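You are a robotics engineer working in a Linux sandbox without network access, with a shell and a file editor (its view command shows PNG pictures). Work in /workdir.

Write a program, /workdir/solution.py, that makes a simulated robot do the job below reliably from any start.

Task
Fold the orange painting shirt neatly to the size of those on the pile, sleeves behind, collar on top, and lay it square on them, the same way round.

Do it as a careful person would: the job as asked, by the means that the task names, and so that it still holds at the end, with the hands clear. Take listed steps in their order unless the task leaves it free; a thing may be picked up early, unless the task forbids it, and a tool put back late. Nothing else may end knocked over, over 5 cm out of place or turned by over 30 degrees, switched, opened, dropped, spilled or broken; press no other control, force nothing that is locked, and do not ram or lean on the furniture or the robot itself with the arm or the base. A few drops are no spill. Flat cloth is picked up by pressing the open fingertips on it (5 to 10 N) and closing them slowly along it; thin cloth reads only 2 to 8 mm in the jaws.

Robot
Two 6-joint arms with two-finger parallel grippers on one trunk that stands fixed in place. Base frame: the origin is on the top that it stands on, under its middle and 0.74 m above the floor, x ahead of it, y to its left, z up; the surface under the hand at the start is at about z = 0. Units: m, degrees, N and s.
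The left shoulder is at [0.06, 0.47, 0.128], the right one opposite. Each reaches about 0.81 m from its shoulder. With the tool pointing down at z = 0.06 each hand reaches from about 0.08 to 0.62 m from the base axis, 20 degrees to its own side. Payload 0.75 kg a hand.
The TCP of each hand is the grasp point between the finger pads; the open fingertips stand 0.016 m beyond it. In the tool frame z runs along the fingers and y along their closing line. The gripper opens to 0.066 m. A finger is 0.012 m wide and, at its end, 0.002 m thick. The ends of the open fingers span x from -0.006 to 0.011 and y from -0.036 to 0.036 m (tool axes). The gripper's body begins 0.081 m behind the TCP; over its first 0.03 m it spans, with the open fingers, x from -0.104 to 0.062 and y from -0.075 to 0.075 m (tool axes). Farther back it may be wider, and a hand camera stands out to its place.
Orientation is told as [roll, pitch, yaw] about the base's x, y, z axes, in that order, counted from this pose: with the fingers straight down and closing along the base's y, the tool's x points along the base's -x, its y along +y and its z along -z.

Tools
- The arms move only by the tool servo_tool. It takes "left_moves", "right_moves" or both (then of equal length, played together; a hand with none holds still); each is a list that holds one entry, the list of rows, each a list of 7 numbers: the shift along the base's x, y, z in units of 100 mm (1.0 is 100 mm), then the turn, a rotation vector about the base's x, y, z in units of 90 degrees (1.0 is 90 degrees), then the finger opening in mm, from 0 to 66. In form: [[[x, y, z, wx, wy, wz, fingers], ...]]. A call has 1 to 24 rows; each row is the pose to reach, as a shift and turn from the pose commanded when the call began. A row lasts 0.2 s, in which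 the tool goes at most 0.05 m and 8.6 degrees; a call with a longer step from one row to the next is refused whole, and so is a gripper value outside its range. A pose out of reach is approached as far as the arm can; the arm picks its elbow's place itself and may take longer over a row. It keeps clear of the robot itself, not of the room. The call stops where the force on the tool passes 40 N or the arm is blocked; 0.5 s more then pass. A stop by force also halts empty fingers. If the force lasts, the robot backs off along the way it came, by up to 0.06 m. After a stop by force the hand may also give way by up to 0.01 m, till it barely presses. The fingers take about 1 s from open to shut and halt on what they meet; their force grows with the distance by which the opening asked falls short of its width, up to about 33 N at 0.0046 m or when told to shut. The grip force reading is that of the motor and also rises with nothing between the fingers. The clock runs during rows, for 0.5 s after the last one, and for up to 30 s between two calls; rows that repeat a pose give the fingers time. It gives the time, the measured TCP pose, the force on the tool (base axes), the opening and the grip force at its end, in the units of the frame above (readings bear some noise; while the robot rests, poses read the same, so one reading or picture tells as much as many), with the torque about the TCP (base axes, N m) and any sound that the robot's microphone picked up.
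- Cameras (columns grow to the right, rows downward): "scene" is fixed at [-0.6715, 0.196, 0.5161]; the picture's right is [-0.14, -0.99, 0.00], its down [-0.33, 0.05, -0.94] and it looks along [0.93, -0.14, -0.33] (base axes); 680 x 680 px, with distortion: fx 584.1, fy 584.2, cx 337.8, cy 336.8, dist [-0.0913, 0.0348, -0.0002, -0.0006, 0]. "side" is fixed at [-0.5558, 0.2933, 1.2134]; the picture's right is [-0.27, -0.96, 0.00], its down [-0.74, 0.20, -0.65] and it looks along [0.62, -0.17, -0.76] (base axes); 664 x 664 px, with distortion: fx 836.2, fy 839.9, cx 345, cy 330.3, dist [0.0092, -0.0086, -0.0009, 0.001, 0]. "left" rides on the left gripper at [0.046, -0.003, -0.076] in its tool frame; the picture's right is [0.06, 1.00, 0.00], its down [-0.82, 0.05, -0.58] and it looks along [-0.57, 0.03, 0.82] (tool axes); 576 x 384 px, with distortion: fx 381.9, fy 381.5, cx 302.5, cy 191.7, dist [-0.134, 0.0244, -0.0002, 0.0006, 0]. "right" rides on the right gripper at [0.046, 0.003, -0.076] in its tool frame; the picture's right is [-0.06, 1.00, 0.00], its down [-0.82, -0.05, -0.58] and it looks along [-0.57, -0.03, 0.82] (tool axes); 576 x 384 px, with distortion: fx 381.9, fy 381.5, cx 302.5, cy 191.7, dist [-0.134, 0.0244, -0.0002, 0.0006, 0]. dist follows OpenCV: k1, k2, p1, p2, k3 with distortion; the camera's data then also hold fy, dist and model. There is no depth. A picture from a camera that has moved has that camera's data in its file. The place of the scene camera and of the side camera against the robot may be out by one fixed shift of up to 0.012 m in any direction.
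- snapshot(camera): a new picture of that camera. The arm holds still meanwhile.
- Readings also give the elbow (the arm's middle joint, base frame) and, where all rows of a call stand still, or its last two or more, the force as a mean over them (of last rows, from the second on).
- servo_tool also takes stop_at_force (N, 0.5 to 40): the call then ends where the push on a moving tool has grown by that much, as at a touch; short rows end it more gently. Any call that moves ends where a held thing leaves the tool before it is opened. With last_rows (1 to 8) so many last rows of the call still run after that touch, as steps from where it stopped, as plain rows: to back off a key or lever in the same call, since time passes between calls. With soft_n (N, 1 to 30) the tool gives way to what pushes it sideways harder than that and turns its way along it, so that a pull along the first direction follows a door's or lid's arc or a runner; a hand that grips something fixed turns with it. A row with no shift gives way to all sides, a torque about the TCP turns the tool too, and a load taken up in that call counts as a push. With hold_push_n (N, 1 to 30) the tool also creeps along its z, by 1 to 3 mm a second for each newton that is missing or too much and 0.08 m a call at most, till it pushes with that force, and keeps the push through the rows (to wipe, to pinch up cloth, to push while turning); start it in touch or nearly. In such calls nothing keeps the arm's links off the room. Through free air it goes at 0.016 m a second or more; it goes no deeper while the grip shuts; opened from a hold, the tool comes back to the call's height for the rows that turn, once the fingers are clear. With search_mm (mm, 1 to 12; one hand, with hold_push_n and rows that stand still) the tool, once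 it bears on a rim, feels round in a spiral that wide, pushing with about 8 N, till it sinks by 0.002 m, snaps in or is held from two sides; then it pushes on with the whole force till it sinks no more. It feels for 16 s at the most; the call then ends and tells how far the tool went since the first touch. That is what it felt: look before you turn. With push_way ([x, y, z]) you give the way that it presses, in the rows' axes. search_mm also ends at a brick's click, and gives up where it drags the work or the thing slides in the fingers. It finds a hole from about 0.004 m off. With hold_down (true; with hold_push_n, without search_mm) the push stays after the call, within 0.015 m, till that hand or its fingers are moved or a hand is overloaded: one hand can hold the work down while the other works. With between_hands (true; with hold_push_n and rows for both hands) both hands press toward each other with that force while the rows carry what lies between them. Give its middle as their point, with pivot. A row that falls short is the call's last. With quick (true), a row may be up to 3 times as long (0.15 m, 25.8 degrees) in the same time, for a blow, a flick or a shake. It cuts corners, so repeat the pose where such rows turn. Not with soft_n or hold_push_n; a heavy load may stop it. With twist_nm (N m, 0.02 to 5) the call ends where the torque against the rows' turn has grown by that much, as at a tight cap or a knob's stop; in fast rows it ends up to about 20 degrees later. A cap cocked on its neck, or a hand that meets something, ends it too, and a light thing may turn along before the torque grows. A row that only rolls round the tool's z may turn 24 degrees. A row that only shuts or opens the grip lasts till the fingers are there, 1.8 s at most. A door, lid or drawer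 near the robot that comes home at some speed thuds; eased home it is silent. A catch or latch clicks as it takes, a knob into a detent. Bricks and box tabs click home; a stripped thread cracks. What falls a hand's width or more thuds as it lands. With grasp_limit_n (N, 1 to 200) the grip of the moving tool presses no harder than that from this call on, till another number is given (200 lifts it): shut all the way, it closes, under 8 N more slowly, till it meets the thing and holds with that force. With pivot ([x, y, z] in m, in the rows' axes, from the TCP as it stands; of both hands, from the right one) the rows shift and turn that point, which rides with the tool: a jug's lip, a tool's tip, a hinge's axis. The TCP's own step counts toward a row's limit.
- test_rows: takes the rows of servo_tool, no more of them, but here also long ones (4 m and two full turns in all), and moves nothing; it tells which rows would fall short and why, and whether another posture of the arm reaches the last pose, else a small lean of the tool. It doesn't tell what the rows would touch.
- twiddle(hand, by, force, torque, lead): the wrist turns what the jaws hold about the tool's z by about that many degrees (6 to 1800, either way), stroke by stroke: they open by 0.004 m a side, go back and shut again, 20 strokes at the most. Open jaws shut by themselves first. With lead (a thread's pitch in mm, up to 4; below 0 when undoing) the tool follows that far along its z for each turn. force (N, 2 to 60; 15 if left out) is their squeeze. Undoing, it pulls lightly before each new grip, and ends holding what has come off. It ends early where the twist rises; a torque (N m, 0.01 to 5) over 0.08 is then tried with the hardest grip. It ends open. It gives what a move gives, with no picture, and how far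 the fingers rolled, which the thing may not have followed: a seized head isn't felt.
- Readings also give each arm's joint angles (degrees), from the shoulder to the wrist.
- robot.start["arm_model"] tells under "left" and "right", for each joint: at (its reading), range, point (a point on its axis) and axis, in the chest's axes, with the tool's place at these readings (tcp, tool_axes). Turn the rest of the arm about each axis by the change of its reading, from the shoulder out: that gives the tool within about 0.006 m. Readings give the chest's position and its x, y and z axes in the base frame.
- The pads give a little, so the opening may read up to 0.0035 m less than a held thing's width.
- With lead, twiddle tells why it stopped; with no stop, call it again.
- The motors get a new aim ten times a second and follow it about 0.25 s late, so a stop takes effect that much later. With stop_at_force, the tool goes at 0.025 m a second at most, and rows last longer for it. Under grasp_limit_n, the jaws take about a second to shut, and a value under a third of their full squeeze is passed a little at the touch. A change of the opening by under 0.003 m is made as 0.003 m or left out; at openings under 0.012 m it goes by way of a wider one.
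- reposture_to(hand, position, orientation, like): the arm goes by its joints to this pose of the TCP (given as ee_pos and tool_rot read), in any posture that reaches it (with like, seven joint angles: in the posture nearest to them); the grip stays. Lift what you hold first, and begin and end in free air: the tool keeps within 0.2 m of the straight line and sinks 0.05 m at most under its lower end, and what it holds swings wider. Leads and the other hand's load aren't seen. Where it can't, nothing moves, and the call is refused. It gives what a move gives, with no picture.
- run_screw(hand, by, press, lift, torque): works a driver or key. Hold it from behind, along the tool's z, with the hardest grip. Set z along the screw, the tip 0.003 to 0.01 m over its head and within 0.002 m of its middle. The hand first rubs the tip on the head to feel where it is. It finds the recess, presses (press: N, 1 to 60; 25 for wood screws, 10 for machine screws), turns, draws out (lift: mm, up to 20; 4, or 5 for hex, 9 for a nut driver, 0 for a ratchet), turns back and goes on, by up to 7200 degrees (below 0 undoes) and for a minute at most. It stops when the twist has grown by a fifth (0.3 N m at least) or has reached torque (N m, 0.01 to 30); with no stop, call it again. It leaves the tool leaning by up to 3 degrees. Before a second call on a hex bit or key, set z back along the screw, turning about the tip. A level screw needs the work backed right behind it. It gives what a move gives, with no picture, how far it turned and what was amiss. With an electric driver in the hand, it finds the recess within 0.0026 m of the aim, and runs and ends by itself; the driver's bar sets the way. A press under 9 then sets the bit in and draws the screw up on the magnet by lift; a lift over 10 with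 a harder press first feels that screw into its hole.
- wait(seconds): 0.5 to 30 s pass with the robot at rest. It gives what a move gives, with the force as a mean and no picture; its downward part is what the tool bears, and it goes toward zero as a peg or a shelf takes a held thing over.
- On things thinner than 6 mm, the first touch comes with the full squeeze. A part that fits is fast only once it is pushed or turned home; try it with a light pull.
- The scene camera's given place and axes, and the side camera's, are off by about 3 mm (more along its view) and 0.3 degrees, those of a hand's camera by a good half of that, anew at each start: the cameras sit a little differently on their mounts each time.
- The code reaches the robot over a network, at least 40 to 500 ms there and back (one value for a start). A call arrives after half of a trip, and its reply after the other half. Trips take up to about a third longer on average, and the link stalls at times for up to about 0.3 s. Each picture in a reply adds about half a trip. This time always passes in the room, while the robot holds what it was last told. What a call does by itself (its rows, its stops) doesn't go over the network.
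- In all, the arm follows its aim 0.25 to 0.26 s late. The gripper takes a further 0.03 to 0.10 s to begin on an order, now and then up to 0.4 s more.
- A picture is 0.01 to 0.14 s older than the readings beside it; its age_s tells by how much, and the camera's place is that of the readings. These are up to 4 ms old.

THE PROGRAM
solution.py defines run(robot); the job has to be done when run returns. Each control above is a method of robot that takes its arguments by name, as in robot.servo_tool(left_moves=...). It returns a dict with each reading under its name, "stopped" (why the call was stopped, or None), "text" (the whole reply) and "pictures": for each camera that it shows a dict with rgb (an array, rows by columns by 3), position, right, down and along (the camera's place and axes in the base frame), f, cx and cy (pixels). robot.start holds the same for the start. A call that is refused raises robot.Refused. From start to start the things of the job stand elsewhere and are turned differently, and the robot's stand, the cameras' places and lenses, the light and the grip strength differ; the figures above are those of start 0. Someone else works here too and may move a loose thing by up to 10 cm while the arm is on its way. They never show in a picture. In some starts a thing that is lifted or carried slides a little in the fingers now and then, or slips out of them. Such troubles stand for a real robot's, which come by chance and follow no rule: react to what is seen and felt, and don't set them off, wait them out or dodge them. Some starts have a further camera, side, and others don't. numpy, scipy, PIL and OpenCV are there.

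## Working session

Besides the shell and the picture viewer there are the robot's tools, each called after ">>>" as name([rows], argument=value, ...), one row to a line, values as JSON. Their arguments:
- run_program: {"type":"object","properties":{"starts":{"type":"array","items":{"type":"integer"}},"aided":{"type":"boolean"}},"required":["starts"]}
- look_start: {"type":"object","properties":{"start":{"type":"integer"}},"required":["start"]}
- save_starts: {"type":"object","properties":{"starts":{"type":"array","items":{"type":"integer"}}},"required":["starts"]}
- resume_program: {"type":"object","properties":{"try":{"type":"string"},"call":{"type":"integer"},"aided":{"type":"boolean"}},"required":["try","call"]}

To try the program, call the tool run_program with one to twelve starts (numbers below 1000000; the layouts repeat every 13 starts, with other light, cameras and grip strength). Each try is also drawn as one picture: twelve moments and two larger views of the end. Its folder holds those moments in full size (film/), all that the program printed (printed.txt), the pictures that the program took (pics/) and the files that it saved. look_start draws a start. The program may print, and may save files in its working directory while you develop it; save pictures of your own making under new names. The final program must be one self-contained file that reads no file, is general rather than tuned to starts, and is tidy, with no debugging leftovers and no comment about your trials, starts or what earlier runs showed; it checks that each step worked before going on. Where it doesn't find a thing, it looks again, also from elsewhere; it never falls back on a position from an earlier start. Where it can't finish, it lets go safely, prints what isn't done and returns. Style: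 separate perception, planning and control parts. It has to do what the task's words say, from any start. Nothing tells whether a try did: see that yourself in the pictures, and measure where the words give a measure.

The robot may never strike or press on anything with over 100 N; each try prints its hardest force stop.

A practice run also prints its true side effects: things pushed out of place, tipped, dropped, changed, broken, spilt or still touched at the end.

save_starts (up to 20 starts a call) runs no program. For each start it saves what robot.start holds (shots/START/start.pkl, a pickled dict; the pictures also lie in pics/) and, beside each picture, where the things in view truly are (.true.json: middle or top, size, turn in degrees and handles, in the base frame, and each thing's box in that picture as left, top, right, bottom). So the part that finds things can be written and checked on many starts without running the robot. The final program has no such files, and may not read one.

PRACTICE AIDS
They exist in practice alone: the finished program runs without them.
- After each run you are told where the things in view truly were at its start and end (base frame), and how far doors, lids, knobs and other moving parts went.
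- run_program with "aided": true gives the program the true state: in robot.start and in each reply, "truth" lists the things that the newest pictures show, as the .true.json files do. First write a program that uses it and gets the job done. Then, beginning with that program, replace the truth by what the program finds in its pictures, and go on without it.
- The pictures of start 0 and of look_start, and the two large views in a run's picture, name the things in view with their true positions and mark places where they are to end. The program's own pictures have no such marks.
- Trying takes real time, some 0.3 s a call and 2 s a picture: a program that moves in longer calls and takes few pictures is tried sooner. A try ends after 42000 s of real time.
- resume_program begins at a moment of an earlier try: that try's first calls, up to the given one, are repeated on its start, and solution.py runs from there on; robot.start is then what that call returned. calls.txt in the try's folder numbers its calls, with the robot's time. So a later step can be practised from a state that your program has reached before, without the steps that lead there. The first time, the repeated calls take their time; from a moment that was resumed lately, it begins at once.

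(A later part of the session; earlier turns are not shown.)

```bash
cd /workdir; cat src/40_job.py; cat dev/x9.py
```

```text
# ======================================================================================
# The job: look, act and check, step by step
# ======================================================================================

MOST_ATTEMPTS, MOST_MOVES = 20, 60


class Job:
    def __init__(self, robot):
        self.arms = Arms(robot)
        self.bench = None
        self.cameras = {hand: self.arms.view(hand) for hand in HANDS}
        self.lookouts = {hand: Lookouts(view, self.arms.room) for hand, view in self.cameras.items()}
        self.sight = self.expected = None
        self.moves = self.misses = 0
        self.stacked = False

    def ease(self):
        """By how much (m) the checks' own margins are given up as the work drags on."""
        return 0.004 * np.clip((self.moves - 12) / 24, 0, 1)

    def bite(self):
        """How far inside its edge the cloth is pinched: farther after a miss."""
        return BITE + 0.005 * min(self.misses, 2)

    def view_of(self, points, used, hands=HANDS):
        """A picture of as many of the points as one camera can see, from another posture than those used."""
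        points = points.reshape(-1, 3)
        points = points[::len(points) // 300 + 1]
        offers = {hand: self.lookouts[hand].best(points, self.arms.posture[hand], used.get(hand, [])) for hand in hands}
        hand = max(offers, key=lambda hand: offers[hand][0])
        used.setdefault(hand, []).append(offers[hand][1])
        with contextlib.suppress(Trouble):
            self.arms.take_up({hand: offers[hand][1]})
        return self.arms.view(hand)

    def search_pile(self):
        used = {}
        for spot in ([0.22, 0.25], [0.22, 0.25], [0.1, 0.2], [0.35, 0.3], [0.3, 0.1], [0.35, 0.45]):
            for hand in HANDS:
                area = np.multiply(spot, [1, SIDE[hand]]) + lattice([-0.2, -0.17], [0.2, 0.17], 0.03)
                pile = find_pile([self.view_of(at_height(area, 0), used, [hand])], USUAL_PILE_HEIGHT)
                if pile:
                    return pile
        raise Trouble("the pile of folded shirts was not found")

    def calibrate(self):
        """Find the errors of the arms' readings on the pile's print; gives the views taken and the print's place."""
        for seed in range(4):
            flower = at_height(self.search_pile().frame.origin, USUAL_PILE_HEIGHT)
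            postures = [calibration_postures(self.cameras[hand], flower, self.arms.room, seed) for hand in HANDS]
            views = []
            for pair in zip(*postures):
                self.arms.take_up(dict(zip(HANDS, pair)))
                views += [self.arms.view(hand) for hand in HANDS]
            errors, flower, agreeing = fit_joint_errors(views, flower)
            if all(sum(view.hand == hand for view in agreeing) >= 6 - (seed > 0) for hand in HANDS):
                self.arms.set_errors(errors)
                return agreeing, flower
        raise Trouble("the views of the pile do not agree")

    def settle_in(self):
        """Get to know the arms, the pile and the table."""
        views, flower = self.calibrate()
        for x, hand in itertools.product((-0.1, 0.5), HANDS):
            area = np.array([x, 0.2 * SIDE[hand]]) + lattice([-0.18, -0.08], [0.18, 0.08], 0.02)
            views.append(self.view_of(at_height(area, 0), {}, [hand]))
        self.bench = Bench(find_pile(views, flower[2], flower[:2]) or self.search_pile(), find_table_ends(views))
        self.arms.room = Room(*self.bench.walls, self.bench.pile)
        self.expected = box([0.05, 0], [0.35, 0.35 * self.bench.side])

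    def chest_on(self, corners, height, near):
        """The chest of the folded shirt that lies about there, or None; and the view that shows it."""
        used, depth = {}, depth_inside(polygon_mask(corners))
        for margin in (0.025, 0.08, 0.14):
            view = self.view_of(at_height(MAP_XY[depth > -margin], height), used, [self.bench.stacker])
            chest = find_chest(view, height, near)
            if chest:
                break
        return chest, view

    def check_pile(self):
        """Look whether the pile has moved. False if its top is not to be seen."""
        pile = self.bench.pile
        chest, _ = self.chest_on(pile.corners(), pile.height, pile.frame.origin)
        pile.frame = chest or pile.frame
        return chest is not None

    def survey(self, height):
        """Take pictures until the whole silhouette of the shirt is known, or the whole table is seen."""
        self.sight, used = Sight(self.bench, height), {}
        wanted = (depth_inside(polygon_mask(hull(self.expected))) > -0.02) & self.sight.ground
        for _ in range(7):
            self.sight.add(self.view_of(at_height(MAP_XY[wanted if wanted.any() else self.sight.ground], height), used))
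            wanted = self.sight.gaps()
            if wanted.sum() < 25:
                break
        if self.sight.cloth is not None:
            self.expected = self.sight.outline
        return self.sight

    def look(self, height=0.008):
        if self.survey(height).share() < 0.1:
            raise Trouble("the shirt is not where it was left")
        return self.sight

    def take_hold(self, move):
        """Pinch the cloth where a move begins. False if that failed, which leaves the cloth as it lay."""
        try:
            self.arms.approach(move)
        except Trouble:
            self.let_go()
            return False
        self.arms.pinch(move, 9 if self.misses else 7)
        if all(self.arms.holds(hand, move.thickness * 0.88 ** self.misses) for hand in move.hands):
            return True
        self.arms.back_out(move)
        return False

    def act(self, move):
        """Carry out a move; False if the hands got no hold."""
        if move is None:
            raise Trouble("the shirt is out of reach")
        self.moves += 1
        if not self.take_hold(move):
            self.misses += 1
            return False
        if move.hem:
            self.arms.follow(move, np.r_[move.pinch + 1:move.pause + 1], 0)
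            hem = find_hem([self.arms.view(hand) for hand in HANDS], self.bench.pile, move.hem)
            if hem:
                first_possible(move.aim_at, [[hem]], 1)
        try:
            self.arms.finish(move)
        except Trouble:
            if any(self.arms.opening[hand] == 0 for hand in move.hands):
                raise
            self.let_go()
        self.expected, self.misses, self.arms.room.caution = move.outcome, 0, 0.0
        return True

    def insist(self, plan):
        """Carry out what plan makes of the newest sight of the shirt, looking again after a missed pinch."""
        for _ in range(3):
            if self.act(plan(self.sight, self.bite())):
                return
            self.look(self.sight.height)
        raise Trouble("the fingers got no hold on the cloth")

    def set_down(self, hand):
        """Lift what one hand holds high, lest it slide off the table, and lower it on the table's free half."""
        def by_way_of(height, share):
            if self.arms.holds(hand):
                self.arms.lead(hand, [at_height(spot * [1, share], height), at_height(spot, 0.05)])

        spot = np.array([0.22, self.bench.side * (0.26 if hand == self.bench.folder else 0.14)])
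        with contextlib.suppress(Trouble):
            self.arms.go({OTHER[hand]: PARKED})
        first_possible(by_way_of, itertools.product((0.52, 0.42, 0.3), (0.3, 0.7)), 6)

    def let_go(self):
        """Put down what the hands still hold, and lift them clear."""
        arms, bench = self.arms, self.bench
        holding = [hand for hand in HANDS if arms.holds(hand)]
        for hand in sorted(HANDS, key=lambda hand: (hand in holding, bool(bench) and hand == bench.folder)):
            if hand in holding and arms.opening[OTHER[hand]] > 0 and arms.tip(hand)[2] > 0.05:
                self.set_down(hand)
            try:
                arms.open([hand], max(arms.opening[hand], 30))
                if arms.tip(hand)[2] < 0.12:
                    arms.lead(hand, [at_height(arms.tip(hand), 0.13)])
            except Trouble:
                arms.drop(hand)

    def spread(self):
        """Work the shirt open until it lies flat on its front; gives how it lies."""
        unfolding = Unfolding(self.bench, self.arms.room, self.moves)
        while self.moves < MOST_MOVES:
            covered = self.stacked or not self.check_pile()
            sight, self.stacked = self.survey(0.004), False
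            if covered and sight.share() < 0.1:
                self.stacked = not self.act(plan_clearing(self.bench, self.arms.room)) and self.misses < 3
                continue
            if sight.cloth is None:
                raise Trouble("the shirt was not found")
            lie = fit_flat(sight)
            if is_flat(sight, lie, self.ease()) and not sight.shows_print():
                return lie
            stage, move = unfolding.choose(sight, self.bite(), lie, self.misses // 2)
            if self.act(move):
                unfolding.note(stage, move)
        raise Trouble("the shirt would not lie flat")

    def fold_sides(self, lie):
        """Fold both sides with their sleeves onto the back; gives the heading of the strip that this makes."""
        bench = self.bench
        for sign in np.sign(lie.frame.ahead[1]) * np.array([-1, 1]):
            fold = side_fold(lie, sign, bench.pile.width)
            self.insist(lambda sight, bite: plan_side_fold(bench, self.arms.room, sight, bite, lie, sign, fold))
            lie = Lie(lie.frame, lie.folds + [fold], lie.strain).refined(self.look()).refined(self.sight)
            if not is_flat(self.sight, lie, 0.007 + self.ease()):
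                raise Trouble("a side did not stay folded in")
        strip = Oblong(self.sight, lie.frame.angle)
        if abs(strip.width - bench.pile.width + 0.004) > 0.019 + self.ease() or strip.bulge > 0.02:
            raise Trouble("the sides are not folded to the pile's width")
        return strip.frame.angle

    def fold_in_half(self, angle):
        """Fold the collar end of the strip over its hem; gives the lane that the collar had in the strip."""
        bench, room = self.bench, self.arms.room
        self.check_pile()
        self.insist(lambda sight, bite: plan_towing(bench, room, Oblong(sight, angle), bite))
        strip = Oblong(self.look(), angle)
        if abs(strip.width - bench.pile.width) > 0.03 or abs(wrap(strip.frame.angle - angle)) > 0.25:
            raise Trouble("the sides came open")
        self.insist(lambda sight, bite: plan_half_fold(bench, room, Oblong(sight, angle), bite))
        return strip.collar_lane

    def square_up(self, strip_lane):
        """Inspect the folded shirt on the table and set its upper half right if need be; gives the packet."""
        pile = self.bench.pile
        for attempt in range(3):
            self.check_pile()
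            rim = hull(self.look(PACKET_HEIGHT / 2).outline)
            chest, view = self.chest_on(rim, PACKET_HEIGHT, rim[np.argmax(pile.distance(rim))])
            packet = chest and Packet(self.sight, chest, view, strip_lane)
            if not (packet and packet.is_sound(pile, self.ease())):
                break
            last = attempt == 2 or not can_refold(packet)
            if packet.is_square(pile, self.ease() + 0.003 * last):
                return packet
            if last:
                break
            self.act(plan_refolding(self.bench, self.arms.room, packet, self.bite()))
        raise Trouble("the shirt is not folded like the others")

    def carry(self, packet):
        """Lay the folded shirt on the pile, looking for it again after a missed pinch."""
        for _ in range(3):
            move = plan_carrying(self.bench, self.arms.room, packet, self.bite())
            self.stacked = move is not None
            if self.act(move):
                return
            self.stacked = False
            chest, _ = self.chest_on(packet.frame.to_table(packet.corners()), PACKET_HEIGHT, packet.chest.origin)
            if chest is None:
                break
            packet.follow(chest)
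        raise Trouble("the fingers got no hold on the folded shirt")

    def stack(self, strip_lane):
        """Lay the folded shirt on the pile and see that it lies neat and square on it."""
        pile, packet = self.bench.pile, self.square_up(strip_lane)
        self.carry(packet)
        chest, view = self.chest_on(pile.corners(), pile.height + PACKET_HEIGHT, pile.frame.origin)
        if chest is None or neck_seam(view, chest, pile.height + PACKET_HEIGHT / 2) < 0.58 * packet.seam:
            raise Trouble("its chest and collar do not show on the pile")
        packet.follow(chest)
        target, middle = place_on_pile(pile, packet), [packet.length / 2, 0]
        shift = np.abs(target.to_local(packet.frame.to_table(middle)) - middle).max()
        if max(overhang(view, pile), shift, 0.11 * abs(wrap(packet.frame.angle - target.angle))) > 0.016 + self.ease():
            raise Trouble("the shirt does not lie square on the pile")


def run(robot):
    job = Job(robot)
    for _ in range(MOST_ATTEMPTS):
        try:
            if job.bench is None:
                job.settle_in()
            job.stack(job.fold_in_half(job.fold_sides(job.spread())))
            fault = None
        except (Trouble, ValueError, IndexError) as trouble:
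            fault = trouble
            job.let_go()
        if fault is None or job.moves >= MOST_MOVES:
            break
    with contextlib.suppress(Trouble):
        job.arms.take_up({})
    print(f"Not done: the shirt is not folded and on the pile, as {fault}." if fault else "The shirt lies on the pile.")
LIMIT=9500
STARTS=[78,79,80,81,82,83,84,85,86,87,88,90]
_stack=Job.stack
def stack(self,*a):
    try: _stack(self,*a)
    except Trouble:
        if self.stacked and not any(self.arms.holds(h) for h in HANDS):
            with contextlib.suppress(Trouble): oblique(self,self.bench.pile.corners().mean(0),self.bench.pile.height+.02,'obBAD')
        raise
    pile=self.bench.pile; log('STACKED',self.moves,shirt_truth())
    try: oblique(self,pile.corners().mean(0),pile.height+.02,'ob')
    except Trouble as e: log('dev trouble',e)
    if time.time()-Dev.t0<LIMIT-3500: self.moves=0; raise Trouble('again')
Job.stack=stack
_fin=Arms.finish
def fin(self,move):
    if move.name=='carrying' and 'fake' not in os.getcwd():
        f=Frame(move.ends.mean(0),move.rows[-1,0,3])
        for r in (move.release-9,move.release-6,move.release-3,move.release-1):
            self.follow(move,np.r_[move.pause+1:r+1],0); move.pause=r
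            cam='side' if 'side' in self.robot.start['pictures'] else 'scene'
            self.robot.snapshot(camera=cam); v=self.view(move.hands[0]); cv2.imwrite(f'm{Dev.calls:03d}_air.jpg',v.rgb[...,::-1]); t=shirt_truth()
            loc=lambda P:np.round(1e3*np.c_[f.to_local(np.atleast_2d(P)[:,:2]),np.atleast_2d(P)[:,2]-self.room.pile.height]).astype(int).tolist()
            if t: log('AIR',loc([self.tip(h,True) for h in move.hands]),'neck',loc(t['neck']),'C',loc(t['corners']),'own',loc(t['own_corners']))
    _fin(self,move)
Arms.finish=fin
_ns=neck_seam
def neck_seam(*a): r=_ns(*a); log('SEAM',round(r,3)); return r
_run2=run
def run(robot):
    global NOSE_UP
    NOSE_UP=VAR('nose',[0,.45,.45])
    _run2(robot)
```

```bash
cd /workdir; cat src/14_shirt.py
```

```text
# ======================================================================================
# Perception: the shirt
# ======================================================================================

# The flat pattern: along from the middle of the hem toward the collar, and across.
HEM_CORNER, ARMPIT, CUFF_LOW, CUFF_TOP, SHOULDER_SEAM, COLLAR_TIP, NAPE = np.array(
    [[0, 0.155], [0.256, 0.157], [0.244, 0.197], [0.33, 0.251], [0.395, 0.136], [0.44, 0.052], [0.427, 0]])
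HALF_PATTERN = np.array([HEM_CORNER, ARMPIT, CUFF_LOW, CUFF_TOP, SHOULDER_SEAM, [0.428, 0.064], COLLAR_TIP,
                         [0.429, 0.035]])
PATTERN = np.vstack([HALF_PATTERN, NAPE, HALF_PATTERN[::-1] * [1, -1]])
PATTERN_RIM = around(PATTERN, 0.02)
PATTERN_DEPTH = depth_inside(polygon_mask(PATTERN)) - CELL / 2
# The rounded edge of a fold lies this far inside the line about which the cloth is mirrored.
FOLD_LOSS = 0.006
# Freshly folded, the shirt is about this high, and its flower lies at this place of the pattern.
PACKET_HEIGHT, FLOWER = 0.036, np.array([0.27, 0])
# Its upper and lower halves are together this long; the rest goes into its round crease.
BOTH_HALVES = 0.403
# The hands that carry the collar over the strip see its hem from this far back.
HEM_VIEW = 0.115


class Sight:
    """The shirt's silhouette on a level plane, each cell from the camera that sees it best."""

    def __init__(self, bench, height):
        self.bench, self.height = bench, height
        self.views = []
        self.rgb = np.zeros(MAP_SHAPE + (3,), np.uint8)
        self.quality = np.zeros(MAP_SHAPE)
        self.ground = (bench.on_table(MAP_XY) > 0.004) & (bench.clearance(MAP_XY) > 0.004)
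        self.cloth = self.depth = self.outline = self.petals = self.unknown = self.leeway = self.rim = None

    def add(self, view):
        points = at_height(MAP_XY, self.height)
        rgb = view.sample(points)
        robot = morph(~(is_orange(rgb) | is_blue(rgb)) & (rgb.max(-1) < 88), cv2.MORPH_OPEN, 3)
        clear = (view.sample(points, clear_of_fingers(view)) == 255) & ~morph(robot, cv2.MORPH_DILATE, 3)
        quality = (clear & ~self.bench.pile.shadow(view, self.height)) * unit(view.position - points)[..., 2]
        better = (quality > np.maximum(self.quality, 0.5)) & self.ground
        self.rgb[better], self.quality[better] = rgb[better], quality[better]
        self.views.append(view)
        self.trace_cloth()

    def trace_cloth(self):
        blue = is_blue(self.rgb)
        parts = blobs(morph(morph(is_orange(self.rgb) | blue, cv2.MORPH_CLOSE, 2), cv2.MORPH_OPEN, 1), 150)
        parts = [part for part in parts if blue[part].mean() < 0.5]
        if parts:
            self.cloth = ndimage.binary_fill_holes(parts[0])
            self.depth, self.outline = depth_inside(self.cloth), outline(self.cloth)
            self.petals = morph(blue, cv2.MORPH_OPEN, 2) & polygon_mask(hull(self.outline))
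            self.unknown = ((self.quality == 0) | (depth_inside(self.petals) > -0.042)) & ~self.cloth
            may_hide = self.depth > np.where(self.bench.on_table(MAP_XY) > 0.004, -0.025, -0.1)
            self.leeway = depth_inside(self.cloth | (self.unknown & may_hide))
            rim = self.outline[::3]
            known = read_map(depth_inside(self.unknown), rim) < -0.006
            self.rim = rim[known] if known.sum() > 10 else rim

    def gaps(self):
        """The cells that have still to be looked at."""
        wanted = (self.quality < 0.8) & self.ground & (self.bench.clearance(MAP_XY) > 0.02)
        if self.cloth is not None:
            wanted &= (self.depth > -0.012) & ((self.depth < 0.02) | (self.quality == 0))
        return morph(wanted, cv2.MORPH_OPEN, 2)

    def share(self):
        """The silhouette's area against that of the flat shirt."""
        return 0.0 if self.cloth is None else self.cloth.sum() / (PATTERN_DEPTH > -CELL / 2).sum()

    def shows_print(self):
        return self.petals.sum() > 120

    def corners(self):
        """The points of the outline that stick out: their indices, and how sharp they are (0.5 if square)."""
        window = disc(14).astype(np.float32)
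        filled = cv2.filter2D(self.cloth.astype(np.float32), -1, window / window.sum())
        sharpness = ndimage.gaussian_filter1d(1 - 2 * read_map(filled, self.outline), 1.5, mode="wrap")
        peaks = (sharpness == ndimage.maximum_filter1d(sharpness, 21, mode="wrap")) & (sharpness > 0.08)
        peaks[np.argmax(sharpness)] = True
        return np.nonzero(peaks)[0], sharpness[peaks]

    def ranked_corners(self, merit):
        """The corners, those first that are sharp, clear of the pile and of high merit (a function of their places)."""
        indices, sharpness = self.corners()
        corners = self.outline[indices]
        return corners[np.argsort(2 * (self.bench.pile.distance(corners) < 0.035) - merit(corners) - 0.06 * sharpness)]

    def stitches(self):
        """For each point of the outline, how clearly (0 to 1) the dark line of a hem runs along it."""
        rim = ndimage.gaussian_filter1d(self.outline, 2, axis=0, mode="wrap")
        inward = across(unit(ndimage.gaussian_filter1d(self.outline, 3, axis=0, order=1, mode="wrap")))
        points = rim[:, None] + np.linspace(0.006, 0.022, 17)[:, None] * inward[:, None]
        shade = ndimage.gaussian_filter1d(read_map(np.log(self.rgb[..., 0] + 5.0), points), 3, axis=0, mode="wrap")
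        groove = np.minimum(shade[:, :-8], shade[:, 8:]) - shade[:, 4:-4]
        return np.clip((groove.max(1) - 0.02) / 0.05, 0, 1)

    def grip_at(self, corner):
        """Where to pinch a corner: a frame just inside it that heads out of the cloth."""
        middle = MAP_XY[self.cloth & (norm(MAP_XY - corner) < 0.03)].mean(0)
        free = MAP_XY[self.depth > 0.004]
        free = free[(self.bench.on_table(free) > 0.026) & (norm(free) > MAST_BERTH + 0.005)]
        return Frame(free[np.argmin(norm(free - middle))], bearing(corner - middle))

    def bite(self, point, outward, depth):
        """The place on a line through the point that lies so deep inside the cloth's edge; farther in where the
        fingers would have no room at the edge."""
        line = point + np.arange(0.025, -0.1, -0.001)[:, None] * outward
        fit = (read_map(self.depth, line + depth * outward) > 0) & (self.bench.on_table(line) > 0.014 + depth)
        fit &= norm(line + 0.01 * outward) > MAST_BERTH - 0.017 + depth
        return line[np.argmax(fit)] if fit.any() else point

    def corner_near(self, expected, outward):
        """The point of the silhouette that stands for a corner expected there."""
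        return self.outline[np.argmax((self.outline - expected) @ outward - 0.5 * norm(self.outline - expected))]


class Lie:
    """How the shirt lies: the pattern's frame, its stretch and shear, and the lines (frames that head out of
    the cloth) about which parts of it are folded over."""

    def __init__(self, frame, folds=(), strain=(0, 0, 0)):
        self.frame, self.folds, self.strain = frame, list(folds), np.asarray(strain, float)
        self.warp = np.array([[1 + strain[0], 0], [strain[2], 1 + strain[1]]])

    def place(self, pattern_points):
        """Where points of the pattern would lie without the folds."""
        return self.frame.to_table(np.asarray(pattern_points) @ self.warp)

    def in_pattern(self, xy):
        return self.frame.to_local(xy) @ np.linalg.inv(self.warp)

    def flat_depth(self, xy):
        return read_map(PATTERN_DEPTH, self.in_pattern(xy))

    def depth(self, xy):
        """How far points lie inside the silhouette that the shirt has if it lies so."""
        depth = np.max([self.flat_depth(xy)] + [self.flat_depth(fold.mirror(xy)) for fold in self.folds], 0)
        for fold in self.folds:
            depth = np.minimum(depth, -fold.beyond(xy) - FOLD_LOSS)
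        return depth

    def lack(self, sight, pattern_points=PATTERN_RIM):
        """How far points of the pattern fall outside the cloth that is seen."""
        xy = self.place(pattern_points)
        for fold in self.folds:
            beyond = fold.beyond(xy)
            xy = xy - (beyond + np.maximum(np.abs(beyond), FOLD_LOSS))[..., None] * fold.ahead
        return np.maximum(-read_map(sight.leeway, xy), 0)

    def misfit(self, sight, stride=1):
        """The mean distance between the two silhouettes."""
        return sum(np.minimum(np.abs(misses), 0.03).mean(-1)
                   for misses in (self.depth(sight.rim[::2 * stride]), self.lack(sight, PATTERN_RIM[::stride])))

    def refined(self, sight):
        """The lie near this one that fits the silhouette best."""
        def varied(change):
            folds = [Frame(fold.to_table([shift, 0]), fold.angle + 4 * swing)
                     for fold, (shift, swing) in zip(self.folds, change[6:].reshape(-1, 2))]
            return Lie(Frame(self.frame.origin + change[:2], self.frame.angle + 4 * change[2]), folds, 4 * change[3:6])

        def residuals(change):
            lie = varied(change)
            misses = np.r_[lie.depth(sight.rim), lie.lack(sight)]
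            return np.r_[misses / np.hypot(1, misses / 0.005) ** 0.7, [0.8, 0.8, 0.3] * lie.strain, 0.2 * change]

        start = np.r_[0, 0, 0, self.strain / 4, np.zeros(2 * len(self.folds))]
        return varied(least_squares(residuals, start, x_scale=0.01, max_nfev=30).x)


class Flank:
    """A guess at one side of the shirt: two corners of the outline as its hem corner and the top of its cuff.

    sign tells on which side of the pattern it lies; the doubt is small if the cloth between and beside the corners
    is shaped and stitched as a side seam and a sleeve are.
    """

    def __init__(self, sight, stitches, hem, cuff, sign, hem_sharpness):
        def stray(anchor, pattern_anchor, *stations):
            line = np.concatenate([np.linspace(a, b, 8) for a, b in zip(stations, stations[1:])])
            points = Frame(anchor, angle + swings[:, None]).to_table((line - pattern_anchor) * [1, sign])
            return np.minimum(np.abs(read_map(sight.depth, points)), 0.03).mean(1)

        def stitched(index, first, last):
            return stitches.take(index + sign * np.arange(first, last), mode="wrap").mean()

        self.hem, self.cuff, self.sign = sight.outline[hem], sight.outline[cuff], sign
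        chord, swings = (CUFF_TOP - HEM_CORNER) * [1, sign], np.radians(np.arange(-30, 31, 3))
        angle = bearing(self.cuff - self.hem) - bearing(chord)
        seam = stray(self.hem, HEM_CORNER, HEM_CORNER, ARMPIT - [0.04, 0]) + 0.01 * np.abs(swings)
        sleeve = (stray(self.cuff, CUFF_TOP, CUFF_TOP, CUFF_LOW, ARMPIT, ARMPIT - [0.04, 0])
                  + stray(self.cuff, CUFF_TOP, CUFF_TOP, SHOULDER_SEAM) + 0.02 * np.abs(swings))
        self.body = Frame(self.hem, angle + swings[np.argmin(seam)])
        self.sleeve = Frame(self.cuff, angle + swings[np.argmin(sleeve)])
        self.doubt = (seam.min() + sleeve.min() + 0.15 * abs(norm(self.cuff - self.hem) - 0.335)
                      + 0.01 * (1 - stitched(cuff, 3, 33)) + 0.006 * stitched(cuff, -50, -5)
                      + 0.009 * stitched(hem, -90, -5) + 0.02 * max(0.4 - hem_sharpness, 0))


def find_flanks(sight):
    """All guesses at a side of the shirt, the likeliest first."""
    stitches, corners = sight.stitches(), list(zip(*sight.corners()))
    return sorted((Flank(sight, stitches, hem, cuff, sign, sharpness)
                   for (hem, sharpness), (cuff, _), sign in itertools.product(corners, corners, (1, -1))
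                   if 0.24 < norm(sight.outline[hem] - sight.outline[cuff]) < 0.39), key=lambda flank: flank.doubt)


def fit_flat(sight):
    """The flat lie that explains the silhouette best."""
    angles = np.radians(np.arange(0, 360, 5))
    origins = Frame(MAP_XY[sight.cloth].mean(0), angles).to_table([-0.22, 0])
    misfits = Lie(Frame(origins[:, None], angles[:, None])).misfit(sight)
    return min((Lie(Frame(origins[i], angles[i])).refined(sight) for i in np.argsort(misfits)[:4]),
               key=lambda lie: lie.misfit(sight))


def is_flat(sight, lie, ease=0.0):
    """Whether the shirt's body lies as the pattern does, whatever the sleeves do; ease (m) widens the limits."""
    lanes, lack = np.abs(PATTERN_RIM[:, 1]), lie.lack(sight)
    body, excess = lack[lanes < ARMPIT[1] + 0.003], np.maximum(-lie.depth(sight.rim), 0)
    return (body.mean() + excess.mean() < 0.004 + ease / 2 and max(body.max(), excess.max()) < 0.03 + 2 * ease
            and lack[lanes < (0.075 if lie.folds else 0.11)].max() < 0.015 + ease
            and np.abs(lie.strain).max() < 0.07 and lie.strain[:2].sum() > -0.065 - 5 * ease)


class Oblong:
    """The box round a silhouette with two straight sides. Its frame lies at its rear end and heads along its middle
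    to the tips of the collar; the bulge tells how far anything sticks out at its sides or rear."""

    def __init__(self, sight, angle):
        self.sight, self.frame = sight, Frame(MAP_XY[sight.cloth].mean(0), angle)
        for _ in range(3):
            along = self.frame.beyond(sight.outline)
            stations = np.linspace(along.min() + 0.02, along.max() - 0.055, 61)
            apart = sight.bench.pile.distance(self.places(stations[:, None], np.linspace(-0.1, 0.1, 7))).min(1)
            stations = stations[apart >= min(0.025, np.percentile(apart, 75))]
            right, left = self.limits(stations, 1)
            self.width = np.median(left - right)
            plain = np.argsort(np.abs(left - right - self.width))[:3 * len(stations) // 4]
            slope, offset = np.polyfit(stations[plain], (left + right)[plain] / 2, 1)
            self.frame = Frame(self.frame.to_table([0, offset]), self.frame.angle + np.arctan(slope))
        lanes = np.linspace(0.02, 0.08, 31) * [[1], [-1]]
        rear = np.percentile(self.limits(lanes[:, -10:])[0], 30)
        self.frame = Frame(self.frame.to_table([rear, 0]), self.frame.angle)
        front = self.limits(lanes)[1]
        self.tips = np.column_stack([front.max(1), lanes[[0, 1], front.argmax(1)]])
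        self.length, self.collar_lane = self.tips.mean(0)
        local = self.frame.to_local(sight.outline)
        self.bulge = max(np.abs(local[:, 1]).max() - self.width / 2, -local[:, 0].min())

    def limits(self, offsets, axis=0):
        """Where the cloth begins and ends on lines that run along an axis of the frame, at these offsets from it."""
        steps = np.arange(-0.3, 0.5, 0.001)
        local = np.stack(np.broadcast_arrays(steps, np.asarray(offsets)[..., None]), -1)
        inside = read_map(self.sight.depth, self.frame.to_table(np.roll(local, axis, -1))) > 0
        return steps[inside.argmax(-1)], steps[::-1][inside[..., ::-1].argmax(-1)]

    def lanes(self, station, inset):
        """Two offsets from the middle that lie so far inside the cloth's sides at a station."""
        return np.array(self.limits(station, 1)) + [inset, -inset]

    def places(self, stations, lanes):
        return self.frame.to_table(np.stack(np.broadcast_arrays(stations, lanes), -1))

    def corners(self):
        return box([0, -self.width / 2], [self.length, self.width / 2])


def find_hem(views, pile, expected):
    """The frame of a strip that lies about as expected, from pictures of its hem end; None if that is not clear."""
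    xy = expected.to_table(lattice([-0.08, -0.17], [HEM_VIEW - 0.045, 0.17], CELL))
    cloth = np.any([is_orange(view.sample(at_height(xy, 0.008))) for view in views], 0) & (pile.distance(xy) > 0.01)
    cloth = morph(cloth, cv2.MORPH_OPEN, 2)
    lanes = np.nonzero(cloth[:-10].any(0))[0]
    if len(lanes) < 40:
        return None
    ends = expected.to_local(xy[cloth.argmax(0)[lanes], lanes])
    ends = ends[np.abs(ends[:, 0] - np.median(ends[:, 0])) < 0.025][6:-6]
    if len(ends) < 25:
        return None
    hem = Frame(expected.to_table(ends.mean(0)), expected.angle - np.arctan(np.polyfit(*ends.T[::-1], 1)[0]))
    local = hem.to_local(xy[cloth])
    right, left = np.percentile(local[local[:, 0] < 0.03, 1], [1, 99])
    if abs(left - right - pile.width + 0.02) > 0.04 or abs(hem.angle - expected.angle) > 0.45:
        return None
    middle = hem.to_table([-CELL / 2, (left + right) / 2])
    swing = -expected.to_local(middle)[1] / pile.length
    return Frame(middle, (hem.angle + expected.angle + swing) / 2)


def neck_seam(view, chest, height):
    """How clearly the dark seam shows that runs round the front of the collar."""
    rays = np.arange(0.035, 0.095, 0.001)[:, None] * heading(np.radians(np.arange(100, 261)))[:, None]
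    shade = np.log(view.sample(at_height(chest.to_table([0.165, 0] + rays), height))[..., 0] + 5.0)
    shade = cv2.GaussianBlur(shade, (0, 0), 0.6, sigmaY=1.5)
    grooves = np.clip(np.minimum(shade[:, :-6], shade[:, 6:]) - shade[:, 3:-3], -0.03, 0.1)
    best = grooves[0]
    for row in grooves[1:]:
        best = row + ndimage.grey_dilation(best, structure=[-0.04, 0, -0.04])
    return best.max() / len(grooves)


class Packet(Oblong):
    """The folded shirt, made from a strip that had its collar in a certain lane.

    The skew tells how far its upper half lies to the left of the lower one, the stray how far its collar ends from
    where the chest says it should. Where the gap to the pile is too small to see the collar's tips, the chest stands
    in for them. Its handles are the places of its sides, right and left, at which a pinch takes the hem along.
    """

    def __init__(self, sight, chest, view, strip_lane):
        super().__init__(sight, chest.angle)
        self.chest, self.strip_lane, self.seam = chest, strip_lane, neck_seam(view, chest, PACKET_HEIGHT / 2)
        neckline = chest.to_table(np.vstack([COLLAR_TIP * [[1, 1], [1, -1]], NAPE]) - FLOWER)
        self.gap = sight.bench.pile.distance(neckline).min()
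        expected = self.frame.to_local(neckline[:2])
        if self.gap < 0.02:
            self.tips, self.length = expected, expected[:, 0].mean()
        self.collar_lane = (self.tips[:, 1].mean() + expected[:, 1].mean()) / 2
        strays = np.abs(self.tips - expected)[:, 0]
        self.stray = max(strays.mean(), strays.max() - 0.008, -read_map(sight.leeway, neckline[2]))
        self.skew = 2 * (self.collar_lane + strip_lane)
        station = min(BOTH_HALVES - self.length - 0.02, self.length - 0.065)
        self.handles = np.array([[station, lane] for lane in self.limits(station, 1)])

    def is_sound(self, pile, ease):
        """Whether it is neat, apart from how its halves lie on each other."""
        return (-0.021 - ease < self.width - pile.width < 0.021 + ease + abs(self.skew) / 4
                and self.bulge < 0.012 + ease and self.stray < 0.018 + ease
                and abs(self.frame.to_local(self.chest.origin)[1]) < 0.014 + 2 * ease)

    def is_square(self, pile, ease):
        return (-0.015 - ease < self.length - pile.length < 0.016 + ease and abs(self.skew) < 0.026 + 2 * ease
                and abs(self.collar_lane) < 0.016 + ease)

    def follow(self, chest):
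        """Take the packet to lie where its chest is seen now."""
        self.frame = Frame(chest.to_table(self.chest.to_local(self.frame.origin)),
                           self.frame.angle + chest.angle - self.chest.angle)
        self.chest = chest


def overhang(view, pile):
    """How far cloth reaches beyond the pile's edges."""
    cloth = morph(is_orange(view.sample(at_height(MAP_XY, pile.height + PACKET_HEIGHT / 2))), cv2.MORPH_OPEN, 1)
    return pile.distance(outline(blobs(cloth, 1)[0])).max()
```

```bash
cd /workdir; cat dev/hooks.py; cat dev/tr.sh dev/t26.py dev/fakeall.sh dev/fsum.sh dev/sum.sh dev/ed.py dev/build.sh
```

```text
# ---------------- dev hooks
import pickle, time, os, re, traceback
np.set_printoptions(precision=4, suppress=True, linewidth=220)
class Dev:
    calls=0; truth=None; state={}; f=None; t0=time.time()
def log(*a):
    if Dev.f is None: Dev.f=open('log.txt','a')
    print(*a,file=Dev.f,flush=True)
def shirt_truth():
    return next((t for t in Dev.truth or [] if 'painting' in t['name']),None)
def start_no(): return int(re.search(r'start(\d+)',os.getcwd()).group(1))
class Proxy:
    def __init__(s,r): s.r=r; s.start=r.start; s.Refused=r.Refused; Dev.truth=r.start.get('truth')
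    def __getattr__(s,n):
        def f(**k):
            o=getattr(s.r,n)(**k); Dev.calls+=1
            if o.get('truth') and any('painting' in t['name'] for t in o['truth']): Dev.truth=o['truth']
            return o
        return f
def save_state(arms):
    d={k:v for k,v in arms.__dict__.items() if k not in('robot','room')}; d['room']={**arms.room.__dict__,'pile':None}
    pickle.dump((d,Dev.state),open(f'd/st{Dev.calls:03d}.pkl','wb'))
def load_arms(robot,path):
    d,Dev.state=pickle.load(open(path,'rb')); a=Arms.__new__(Arms); a.__dict__.update(d); a.room=Room(); a.room.__dict__.update(d['room']); a.robot=robot
    casts=d.get('balance',{}); a.balance={h:WhiteBalance() for h in HANDS}
    for h,c in casts.items(): a.balance[h].casts=c
    Dev.calls=int(re.search(r'st(\d+)\.pkl',path).group(1)); return a
_send,_view=Arms.send,Arms.view
def send(self,tracks,openings,quick):
    try: _send(self,tracks,openings,quick)
    finally:
        o=self.reply
        x=[l for l in o['text'].split('\n') if not l.startswith(('left_','right_','clock','chest','left joints','right joints'))]
        for h in tracks:
            log(f"#{Dev.calls} t={o['clock']:.1f} r={time.time()-Dev.t0:.0f} {h[0]} n={len(tracks[h])}{'q' if quick else ''} tip",self.tip(h).round(3),'err',((self.tip(h,True)-self.tip(h))*1e3).round(1),'q',np.degrees(self.posture[h]).round().astype(int),'F',o[h+'_wrist_force'],'w',round(o[h+'_grip_width']*1e3,1),o[h+'_finger_force'],o['stopped'] or '',x or '')
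        save_state(self)
def view(self,camera):
    v=_view(self,camera); d=dict(v.__dict__); d['rgb']=cv2.imencode('.png',v.rgb)[1]; d['truth']=Dev.truth
    pickle.dump(d,open(f'd/v{Dev.calls:03d}_{camera}.pkl','wb')); t=shirt_truth(); v.no=Dev.calls
    log(f'#{Dev.calls} view {camera}',*([t['own_corners'],t['neck'],t['lies_open'],t['top_z'],'C',t['corners']] if t else []))
    if hasattr(self,'mount'): save_state(self)
    return v
Arms.send,Arms.view=send,view
def show(rgb,name,marks=(),polys=()):
    a=cv2.resize(rgb,None,fx=2,fy=2,interpolation=cv2.INTER_LINEAR)
    for p in polys: cv2.polylines(a,[np.int32(to_cells(p)[:,::-1]*2+1)],True,(0,255,0),1)
    for m in marks: cv2.circle(a,tuple(np.int32(to_cells(m)[::-1]*2+1).tolist()),4,(0,255,255),-1)
    cv2.imwrite(f'm{Dev.calls:03d}_{name}.jpg',a[::-1,::-1,::-1])
def lie_polys(lie):
    m=lie.depth(MAP_XY)>0
    P=lie.place(around(PATTERN,.004))
    for f in lie.folds: P=np.where(f.beyond(P)[:,None]>0,f.mirror(P),P)
    return [P]
def draw(rgb,marks=(),polys=(),cloth=None,half=.33,z=2):
    a=cv2.resize(rgb,None,fx=z,fy=z,interpolation=cv2.INTER_LINEAR)
    for p in polys: cv2.polylines(a,[np.int32(to_cells(p)[:,::-1]*z+z/2)],True,(0,255,0),1)
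    for m in marks: cv2.circle(a,tuple(np.int32(to_cells(m)[::-1]*z+z/2).tolist()),4,(0,255,255),-1)
    if cloth is not None:
        P=MAP_XY[cloth]; c=np.int32(to_cells((P.min(0)+P.max(0))/2)*z); n=int(half/CELL*z)
        a=np.pad(a,((n,n),(n,n),(0,0)))[c[0]:c[0]+2*n,c[1]:c[1]+2*n]
    return np.ascontiguousarray(a[::-1,::-1,::-1])
os.makedirs('d',exist_ok=True) if 'runs' in os.getcwd() else None

def VAR(name,options,salt=0):
    """balanced choice by start number"""
    import zlib
    k=STARTS.index(start_no()) if start_no() in STARTS else start_no()%12
    p=np.random.default_rng(zlib.crc32(name.encode())+salt).permutation(12); v=options[p[k]%len(options)]; log('VAR',name,v); return v
STARTS=[]; LIMIT=5400
class TimeUp(Exception): pass
def note(sight,name,lie=None,marks=(),polys=()):
    cv2.imwrite(f'm{Dev.calls:03d}_{name}.jpg',draw(sight.rgb,marks,(lie_polys(lie) if lie else [])+list(polys),sight.cloth))
    if lie: log('LIE',name,'misfit',round(lie.misfit(sight)*1e3,1),'lack',round(lie.lack(sight).max()*1e3),lie.frame.origin,round(np.degrees(lie.frame.angle)),'strain',lie.strain.round(3),'folds',len(lie.folds),'print',sight.petals.sum())
_look,_act,_settle,_lg=Job.survey,Job.act,Job.settle_in,Job.let_go
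def look(self,*a,**k):
    s=_look(self,*a,**k); Dev.state.update(bench=self.bench,expected=self.expected,moves=self.moves); save_state(self.arms)
    pickle.dump(([v.no for v in s.views],s.height,pack_bench(self.bench)),open(f'd/look{Dev.calls:03d}.pkl','wb')); return s
def pack_bench(b): p=b.pile; return {**b.__dict__,'pile':(p.frame.origin,p.frame.angle,p.height,p.tail,p.width)}
def unpack_bench(d):
    b=Bench.__new__(Bench); b.__dict__.update(d); p=d['pile']; b.pile=Pile(Frame(*p[:2]),*p[2:]); return b
def save_state(arms):
    d={k:v for k,v in arms.__dict__.items() if k not in('robot','room')}; d['room']={**arms.room.__dict__,'pile':None}
    st=dict(Dev.state); d['balance']={h:b.casts for h,b in arms.balance.items()}
    if 'bench' in st: st['bench']=pack_bench(st['bench'])
    pickle.dump((d,st),open(f'd/st{Dev.calls:03d}.pkl','wb'))
def pitches(m):
    out=f'cost {m.cost:.2f}'
    for i,(h,t) in enumerate(m.tracks.items()):
        A=tool_pose(h,t)[1]; out+=f' | {h[0]}'
        for r in (m.pinch,m.release-3,m.release):
            f=Frame([0,0],m.rows[r,i,3]); z=A[r,:,2]; l=f.to_local(z[:2]); s=np.sign(f.to_local(m.rows[r,1-i,:2]-m.rows[r,i,:2])[1])
            out+=f' (p{np.degrees(np.arcsin(l[0])):.0f} t{s*np.degrees(np.arctan2(l[1],-z[2])):.0f} w{np.degrees(wrap(bearing(A[r,:2,1])-np.pi/2-f.angle,np.pi)):.0f})'
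    return out
_mi=Move.__init__
def mi(self,*a,**k):
    self.name=[f.name for f in traceback.extract_stack() if f.name.startswith('plan_')][0][5:]; self.waypoints=a[2]
    try: _mi(self,*a,**k)
    except Trouble as e: log('noplan',self.name,e); raise
Move.__init__=mi
def co(self,move):
    if move is None: return _act(self,move)
    if time.time()-Dev.t0>LIMIT: raise TimeUp()
    log('MOVE',move.name,round(move.cost,2),len(move.rows),'from',move.waypoints[0][:,:3].round(3).tolist(),'to',move.waypoints[-1][:,:3].round(3).tolist())
    Dev.now=move
    if move.name=='carrying': log('PITCH',pitches(move))
    r=_act(self,move); log('held',r); Dev.now=None
    if r: Dev.last=move
    return r
Job.act=co
_fh=find_hem
def find_hem(views,pile,expected):
    r=_fh(views,pile,expected); t=shirt_truth()
    log('HEM',*((expected.to_local(r.origin).round(4),np.degrees(r.angle-expected.angle).round(1)) if r else [None]),'true',t and expected.to_local(np.array(t['own_corners'])[:2,:2]).ravel())
    if 'runs' in os.getcwd():
        xy=expected.to_table(lattice([-.12,-.2],[.2,.2],.001)); ims=[]
        for v in views:
            a=v.sample(at_height(xy,.008))[...,::-1].copy()
            for f,c in ((expected,(255,255,0)),(r,(0,255,0))):
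                if f: cv2.polylines(a,[np.int32((expected.to_local(f.to_table([[.1,-.085],[0,-.085],[0,.085],[.1,.085]]))+[.12,.2])[:,::-1]*1000)],False,c,1)
            ims.append(a[::-1,::-1])
        cv2.imwrite(f'm{Dev.calls:03d}_hem.jpg',np.vstack(ims))
        pickle.dump(([v.no for v in views],expected.origin,expected.angle,(pile.frame.origin,pile.frame.angle,pile.height,pile.tail,pile.width)),open(f'd/hem{Dev.calls:03d}.pkl','wb'))
    return r
def settle(self):
    _settle(self); b=self.bench; p=b.pile
    log('BENCH',b.back,b.front,b.walls,b.folder,p.corners().mean(0),np.degrees(p.frame.angle),p.height,p.tail,p.width,{h:np.degrees(e[:6]).round(1) for h,e in self.arms.errors.items()})
def lg(self): log('LETGO',traceback.format_exc().split('\n')[-2]); _lg(self)
Job.survey,Job.settle_in,Job.let_go=look,settle,lg
_pc=posture_costs
def posture_costs(hand,stroke,room,other):
    c,q=_pc(hand,stroke,room,other); bad=np.nonzero(~np.isfinite(c).any((1,2)))[0]
    if len(bad): log('blocked',hand,type(other).__name__,bad,stroke.points[bad[0]].round(3))
    return c,q

_ch=Unfolding.choose
def ch(self,sight,bite,lie,skip):
    F=find_flanks(sight); t=shirt_truth()
    def err(f):
        if not t: return -1
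        C=np.array(t['own_corners'])[:,:2]; return round(1e3*min(max(norm(f.hem-C[i]),norm(f.cuff-C[j])) for i,j in((0,3),(1,2))))
    log('STATE',self.stage,'misfit',round(lie.misfit(sight)*1e3,1),'lack',round(lie.lack(sight).max()*1e3),'share',round(sight.share(),2),'print',sight.petals.sum(),'flanks',[(round(f.doubt*1e3),err(f)) for f in F[:3]])
    marks=[];name='none'
    try:
        r=_ch(self,sight,bite,lie,skip)
        if r[1]: marks=r[1].waypoints[0][:,:2]; name=r[1].name[:4]
        return r
    finally:
        if 'runs' in os.getcwd(): note(sight,name+(f'{F[0].doubt*1e3:.0f}' if F else ''),None,marks,lie_polys(lie) if lie.misfit(sight)<.02 else [])
Unfolding.choose=ch
_pi=Arms.pinch
def pi(self,move,*a):
    try: return _pi(self,move,*a)
    finally:
        o=self.reply
        for h in move.hands: log(f"#{Dev.calls} t={o['clock']:.1f} PINCH {h[0]}",self.tip(h,True).round(4),'aim',self.tip(h).round(4),'F',o[h+'_wrist_force'],'w',round(o[h+'_grip_width']*1e3,1),o[h+'_finger_force'],o['stopped'] or '')
Arms.pinch=pi
def resumed(robot,run,n):
    job=Job.__new__(Job); job.arms=load_arms(Proxy(robot),f'/workdir/runs/{run:03d}_start{start_no()}/d/st{n:03d}.pkl')
    job.bench=unpack_bench(Dev.state['bench']); Dev.state['bench']=job.bench; job.arms.room.pile=job.bench.pile; job.expected=Dev.state['expected']; job.misses=0; job.moves=Dev.state.get('moves',0); job.stacked=False
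    job.cameras={h:job.arms.view(h) for h in HANDS}; job.lookouts={h:Lookouts(v,Room()) for h,v in job.cameras.items()}
    return job
def closeup(v,c,ang,h,name):
    cv2.imwrite(f'm{Dev.calls:03d}_{name}.jpg',v.sample(at_height(Frame(c,ang).to_table(lattice([-.17,-.17],[.17,.17],.0006)),h))[::-1,::-1,::-1])
def oblique(job,c,h,name):
    arms=job.arms
    for hand in HANDS:
        P=at_height(c,h); places=P+.27*unit(at_height(heading(np.arange(24)*np.pi/12),.6))
        q,pl,_=camera_postures(job.cameras[hand],places,unit(P-places),arms.room)
        pair={hand:q,OTHER[hand]:PARKED}; ok=(gap_between_arms(pair['left'],pair['right'])>.05)&((arm_balls(hand,q)[...,2]-BALL_RADII).min(-1)>.095)
        if not ok.any(): continue
        q=q[ok]; arms.take_up({hand:q[np.argmin(np.abs(q[:,5])+np.abs(q[:,3]))]}); cv2.imwrite(f'm{Dev.calls+1:03d}_{name}.jpg',arms.view(hand).rgb[...,::-1])

_isf=is_flat
def is_flat(sight,lie,ease=0):
    r=_isf(sight,lie,ease)
    if (r or lie.folds) and 'runs' in os.getcwd():
        note(sight,('side' if lie.folds else 'flat')+('' if r else 'BAD'),lie); log('halfwidths',[(-f.beyond(lie.place([[0,0],[.42,0]]))-FOLD_LOSS).round(3) for f in lie.folds])
    return r
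def od(o): return f'{o.frame.origin.round(3)} {np.degrees(wrap(o.frame.angle)):.1f} L {o.length:.3f} W {o.width:.3f} bulge {o.bulge:.3f} tips {o.tips.ravel()} widths {np.diff(o.limits([.02,o.length/2,o.length-.05],1),axis=0)[0]}'
_pt,_ph,_il,_oh,_st=plan_towing,plan_half_fold,Packet.is_sound,overhang,Job.stack
def plan_towing(b,r,s,*a): log('STRIP',od(s)); return _pt(b,r,s,*a)
def plan_half_fold(b,r,s,*a):
    log('TOWED',od(s))
    if 'runs' in os.getcwd(): note(s.sight,'towed',polys=[s.frame.to_table(s.corners())])
    return _ph(b,r,s,*a)
def il(s,pile,ease):
    r=_il(s,pile,ease); Dev.packet=s; t=shirt_truth()
    log('PACKET',r,s.is_square(pile,ease),od(s),'flower',s.frame.to_local(s.chest.origin),'ang',np.degrees(wrap(s.chest.angle-s.frame.angle)).round(1),f'skew {s.skew:.3f} stray {s.stray:.3f} gap {pile.distance(s.frame.to_table(s.tips)).min():.3f}',t and s.frame.to_local(np.array(t['own_corners'])[:2,:2]).ravel())
    if 'runs' in os.getcwd(): closeup(s.sight.views[0],s.frame.to_table([.115,0]),s.frame.angle,.018,('packet' if r else 'BAD')+f'{s.length*1e3:.0f}s{s.skew*1e3:.0f}')
    return r
Packet.is_sound=il
def overhang(v,pile):
    r=_oh(v,pile); c=find_chest(v,pile.height+PACKET_HEIGHT,pile.frame.origin); f=Dev.packet.frame; T=place_on_pile(pile,Dev.packet)
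    log('TOP overhang',round(r,3),'shift',T.to_local(f.to_table([.11,0]))-[.11,0],'turn',np.degrees(wrap(f.angle-T.angle)).round(1),'gaps',np.abs(pile.frame.to_local(f.to_table(Dev.packet.corners()))-pile.frame.to_local(pile.corners())).max().round(3))
    closeup(v,pile.corners().mean(0),pile.frame.angle,pile.height+.02,'piled'); return r
_run=run
def run(robot):
    try: _run(Proxy(robot))
    except TimeUp: print('dev time limit')
#!/bin/bash
cd /workdir/dev; export OMP_NUM_THREADS=1 OPENBLAS_NUM_THREADS=1; (./py t_reach.py 0 1 2 3 4 5 6 > /tmp/a.txt 2>&1 & ./py t_reach.py 7 8 9 10 11 12 > /tmp/b.txt 2>&1; wait); cat /tmp/a.txt /tmp/b.txt | sed 's/tilt/t/g; s/ tw-\?[0-3]\b//g; s/cost //; s/ n [0-9]*//; s/ 0\./ ./g; s/r0\././g' | tr -d '\n' | sed 's/\([0-9]* lay\)/\n\1/g'; echo
from t_reach import *
import itertools
def packet_at(b,x,a):
    f=Frame([x,.02*b.side*-1],a); f=Frame(f.to_table([-.15,0]),a)
    p=ob(b,f.to_table(box([0,-.094],[.235,.094])),a); p.handles=np.array([[.148,-.092],[.148,.092]]); return p
def carry(b,room,p,toe,nose,wipe=.025):
    lib.NOSE_UP=nose; lib.TOE_IN=toe
    old=lib.cheapest; lib.cheapest=lambda plan,o: plan(wipe,toe)
    try: return plan_carrying(b,room,p,BITE)
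    finally: lib.cheapest=old
if __name__=='__main__':
  for k in map(int,sys.argv[1:]):
    b=bench_of(k); room=Room(*b.walls,b.pile)
    for x,nose,toe in itertools.product((.2,.25),(0,.4),((.3,.3),(.4,.4),(.55,.1))):
        m=carry(b,room,packet_at(b,x,np.radians(-90*b.side-(10 if k in(5,12) else 5))),np.array(toe)[:,None],nose)
        print(k,x,nose,toe,m and pitches(m))
#!/bin/bash
export OMP_NUM_THREADS=1 OPENBLAS_NUM_THREADS=1
cd /workdir; echo ${@:-0 1 2 3 4 5 6 7 8 9 10 11 12} | xargs -n1 -P2 python3 dev/fake.py 2>&1 | tail -40 | tr '\n' ';' | sed 's/; /\n /g'; echo
#!/bin/bash
for d in /tmp/runs/fake_start*; do echo ${d##*start}: $(grep -h "^VAR\|^MOVE\|noplan\|LETGO\|TRANSFER\|held False" $d/log.txt | awk '{print $1=="MOVE"? substr($2,1,4) : ($1=="noplan"? "!" substr($2,1,4) : ($1=="VAR"? $2"="$3$4 : ($1=="held"? "MISS" : "["substr($0,index($0,":")+1,70)"]")))}' | tr '\n' ' ' | cut -c1-${2:-420}); done
#!/bin/bash
for d in /workdir/runs/$(printf %03d $1)_start*; do echo ${d##*start}: $(grep -h "^VAR\|^MOVE\|noplan\|LETGO\|TRANSFER\|held False" $d/log.txt | awk '{print $1=="MOVE"? substr($2,1,4) : ($1=="noplan"? "!" substr($2,1,4) : ($1=="VAR"? $2"="$3$4 : ($1=="held"? "MISS" : "["substr($0,index($0,":")+1,70)"]")))}' | tr '\n' ' ' | cut -c1-${2:-420}); done
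def sub(f,a,b):
    f='/workdir/'+f; s=open(f).read(); assert s.count(a)==1,(f,a,s.count(a)); open(f,'w').write(s.replace(a,b))
def between(f,a,b,new):
    f='/workdir/'+f; s=open(f).read(); i=s.index(a); j=s.index(b,i+1) if b else len(s); open(f,'w').write(s[:i]+new+s[j:])
#!/bin/bash
cd /workdir
if [ $# = 0 ]; then cat src/*.py > solution.py; else cat src/*.py dev/hooks.py "$@" > solution.py; fi
cat src/*.py dev/hooks.py > dev/lib.py
python3 -m py_compile solution.py && echo built; date
```

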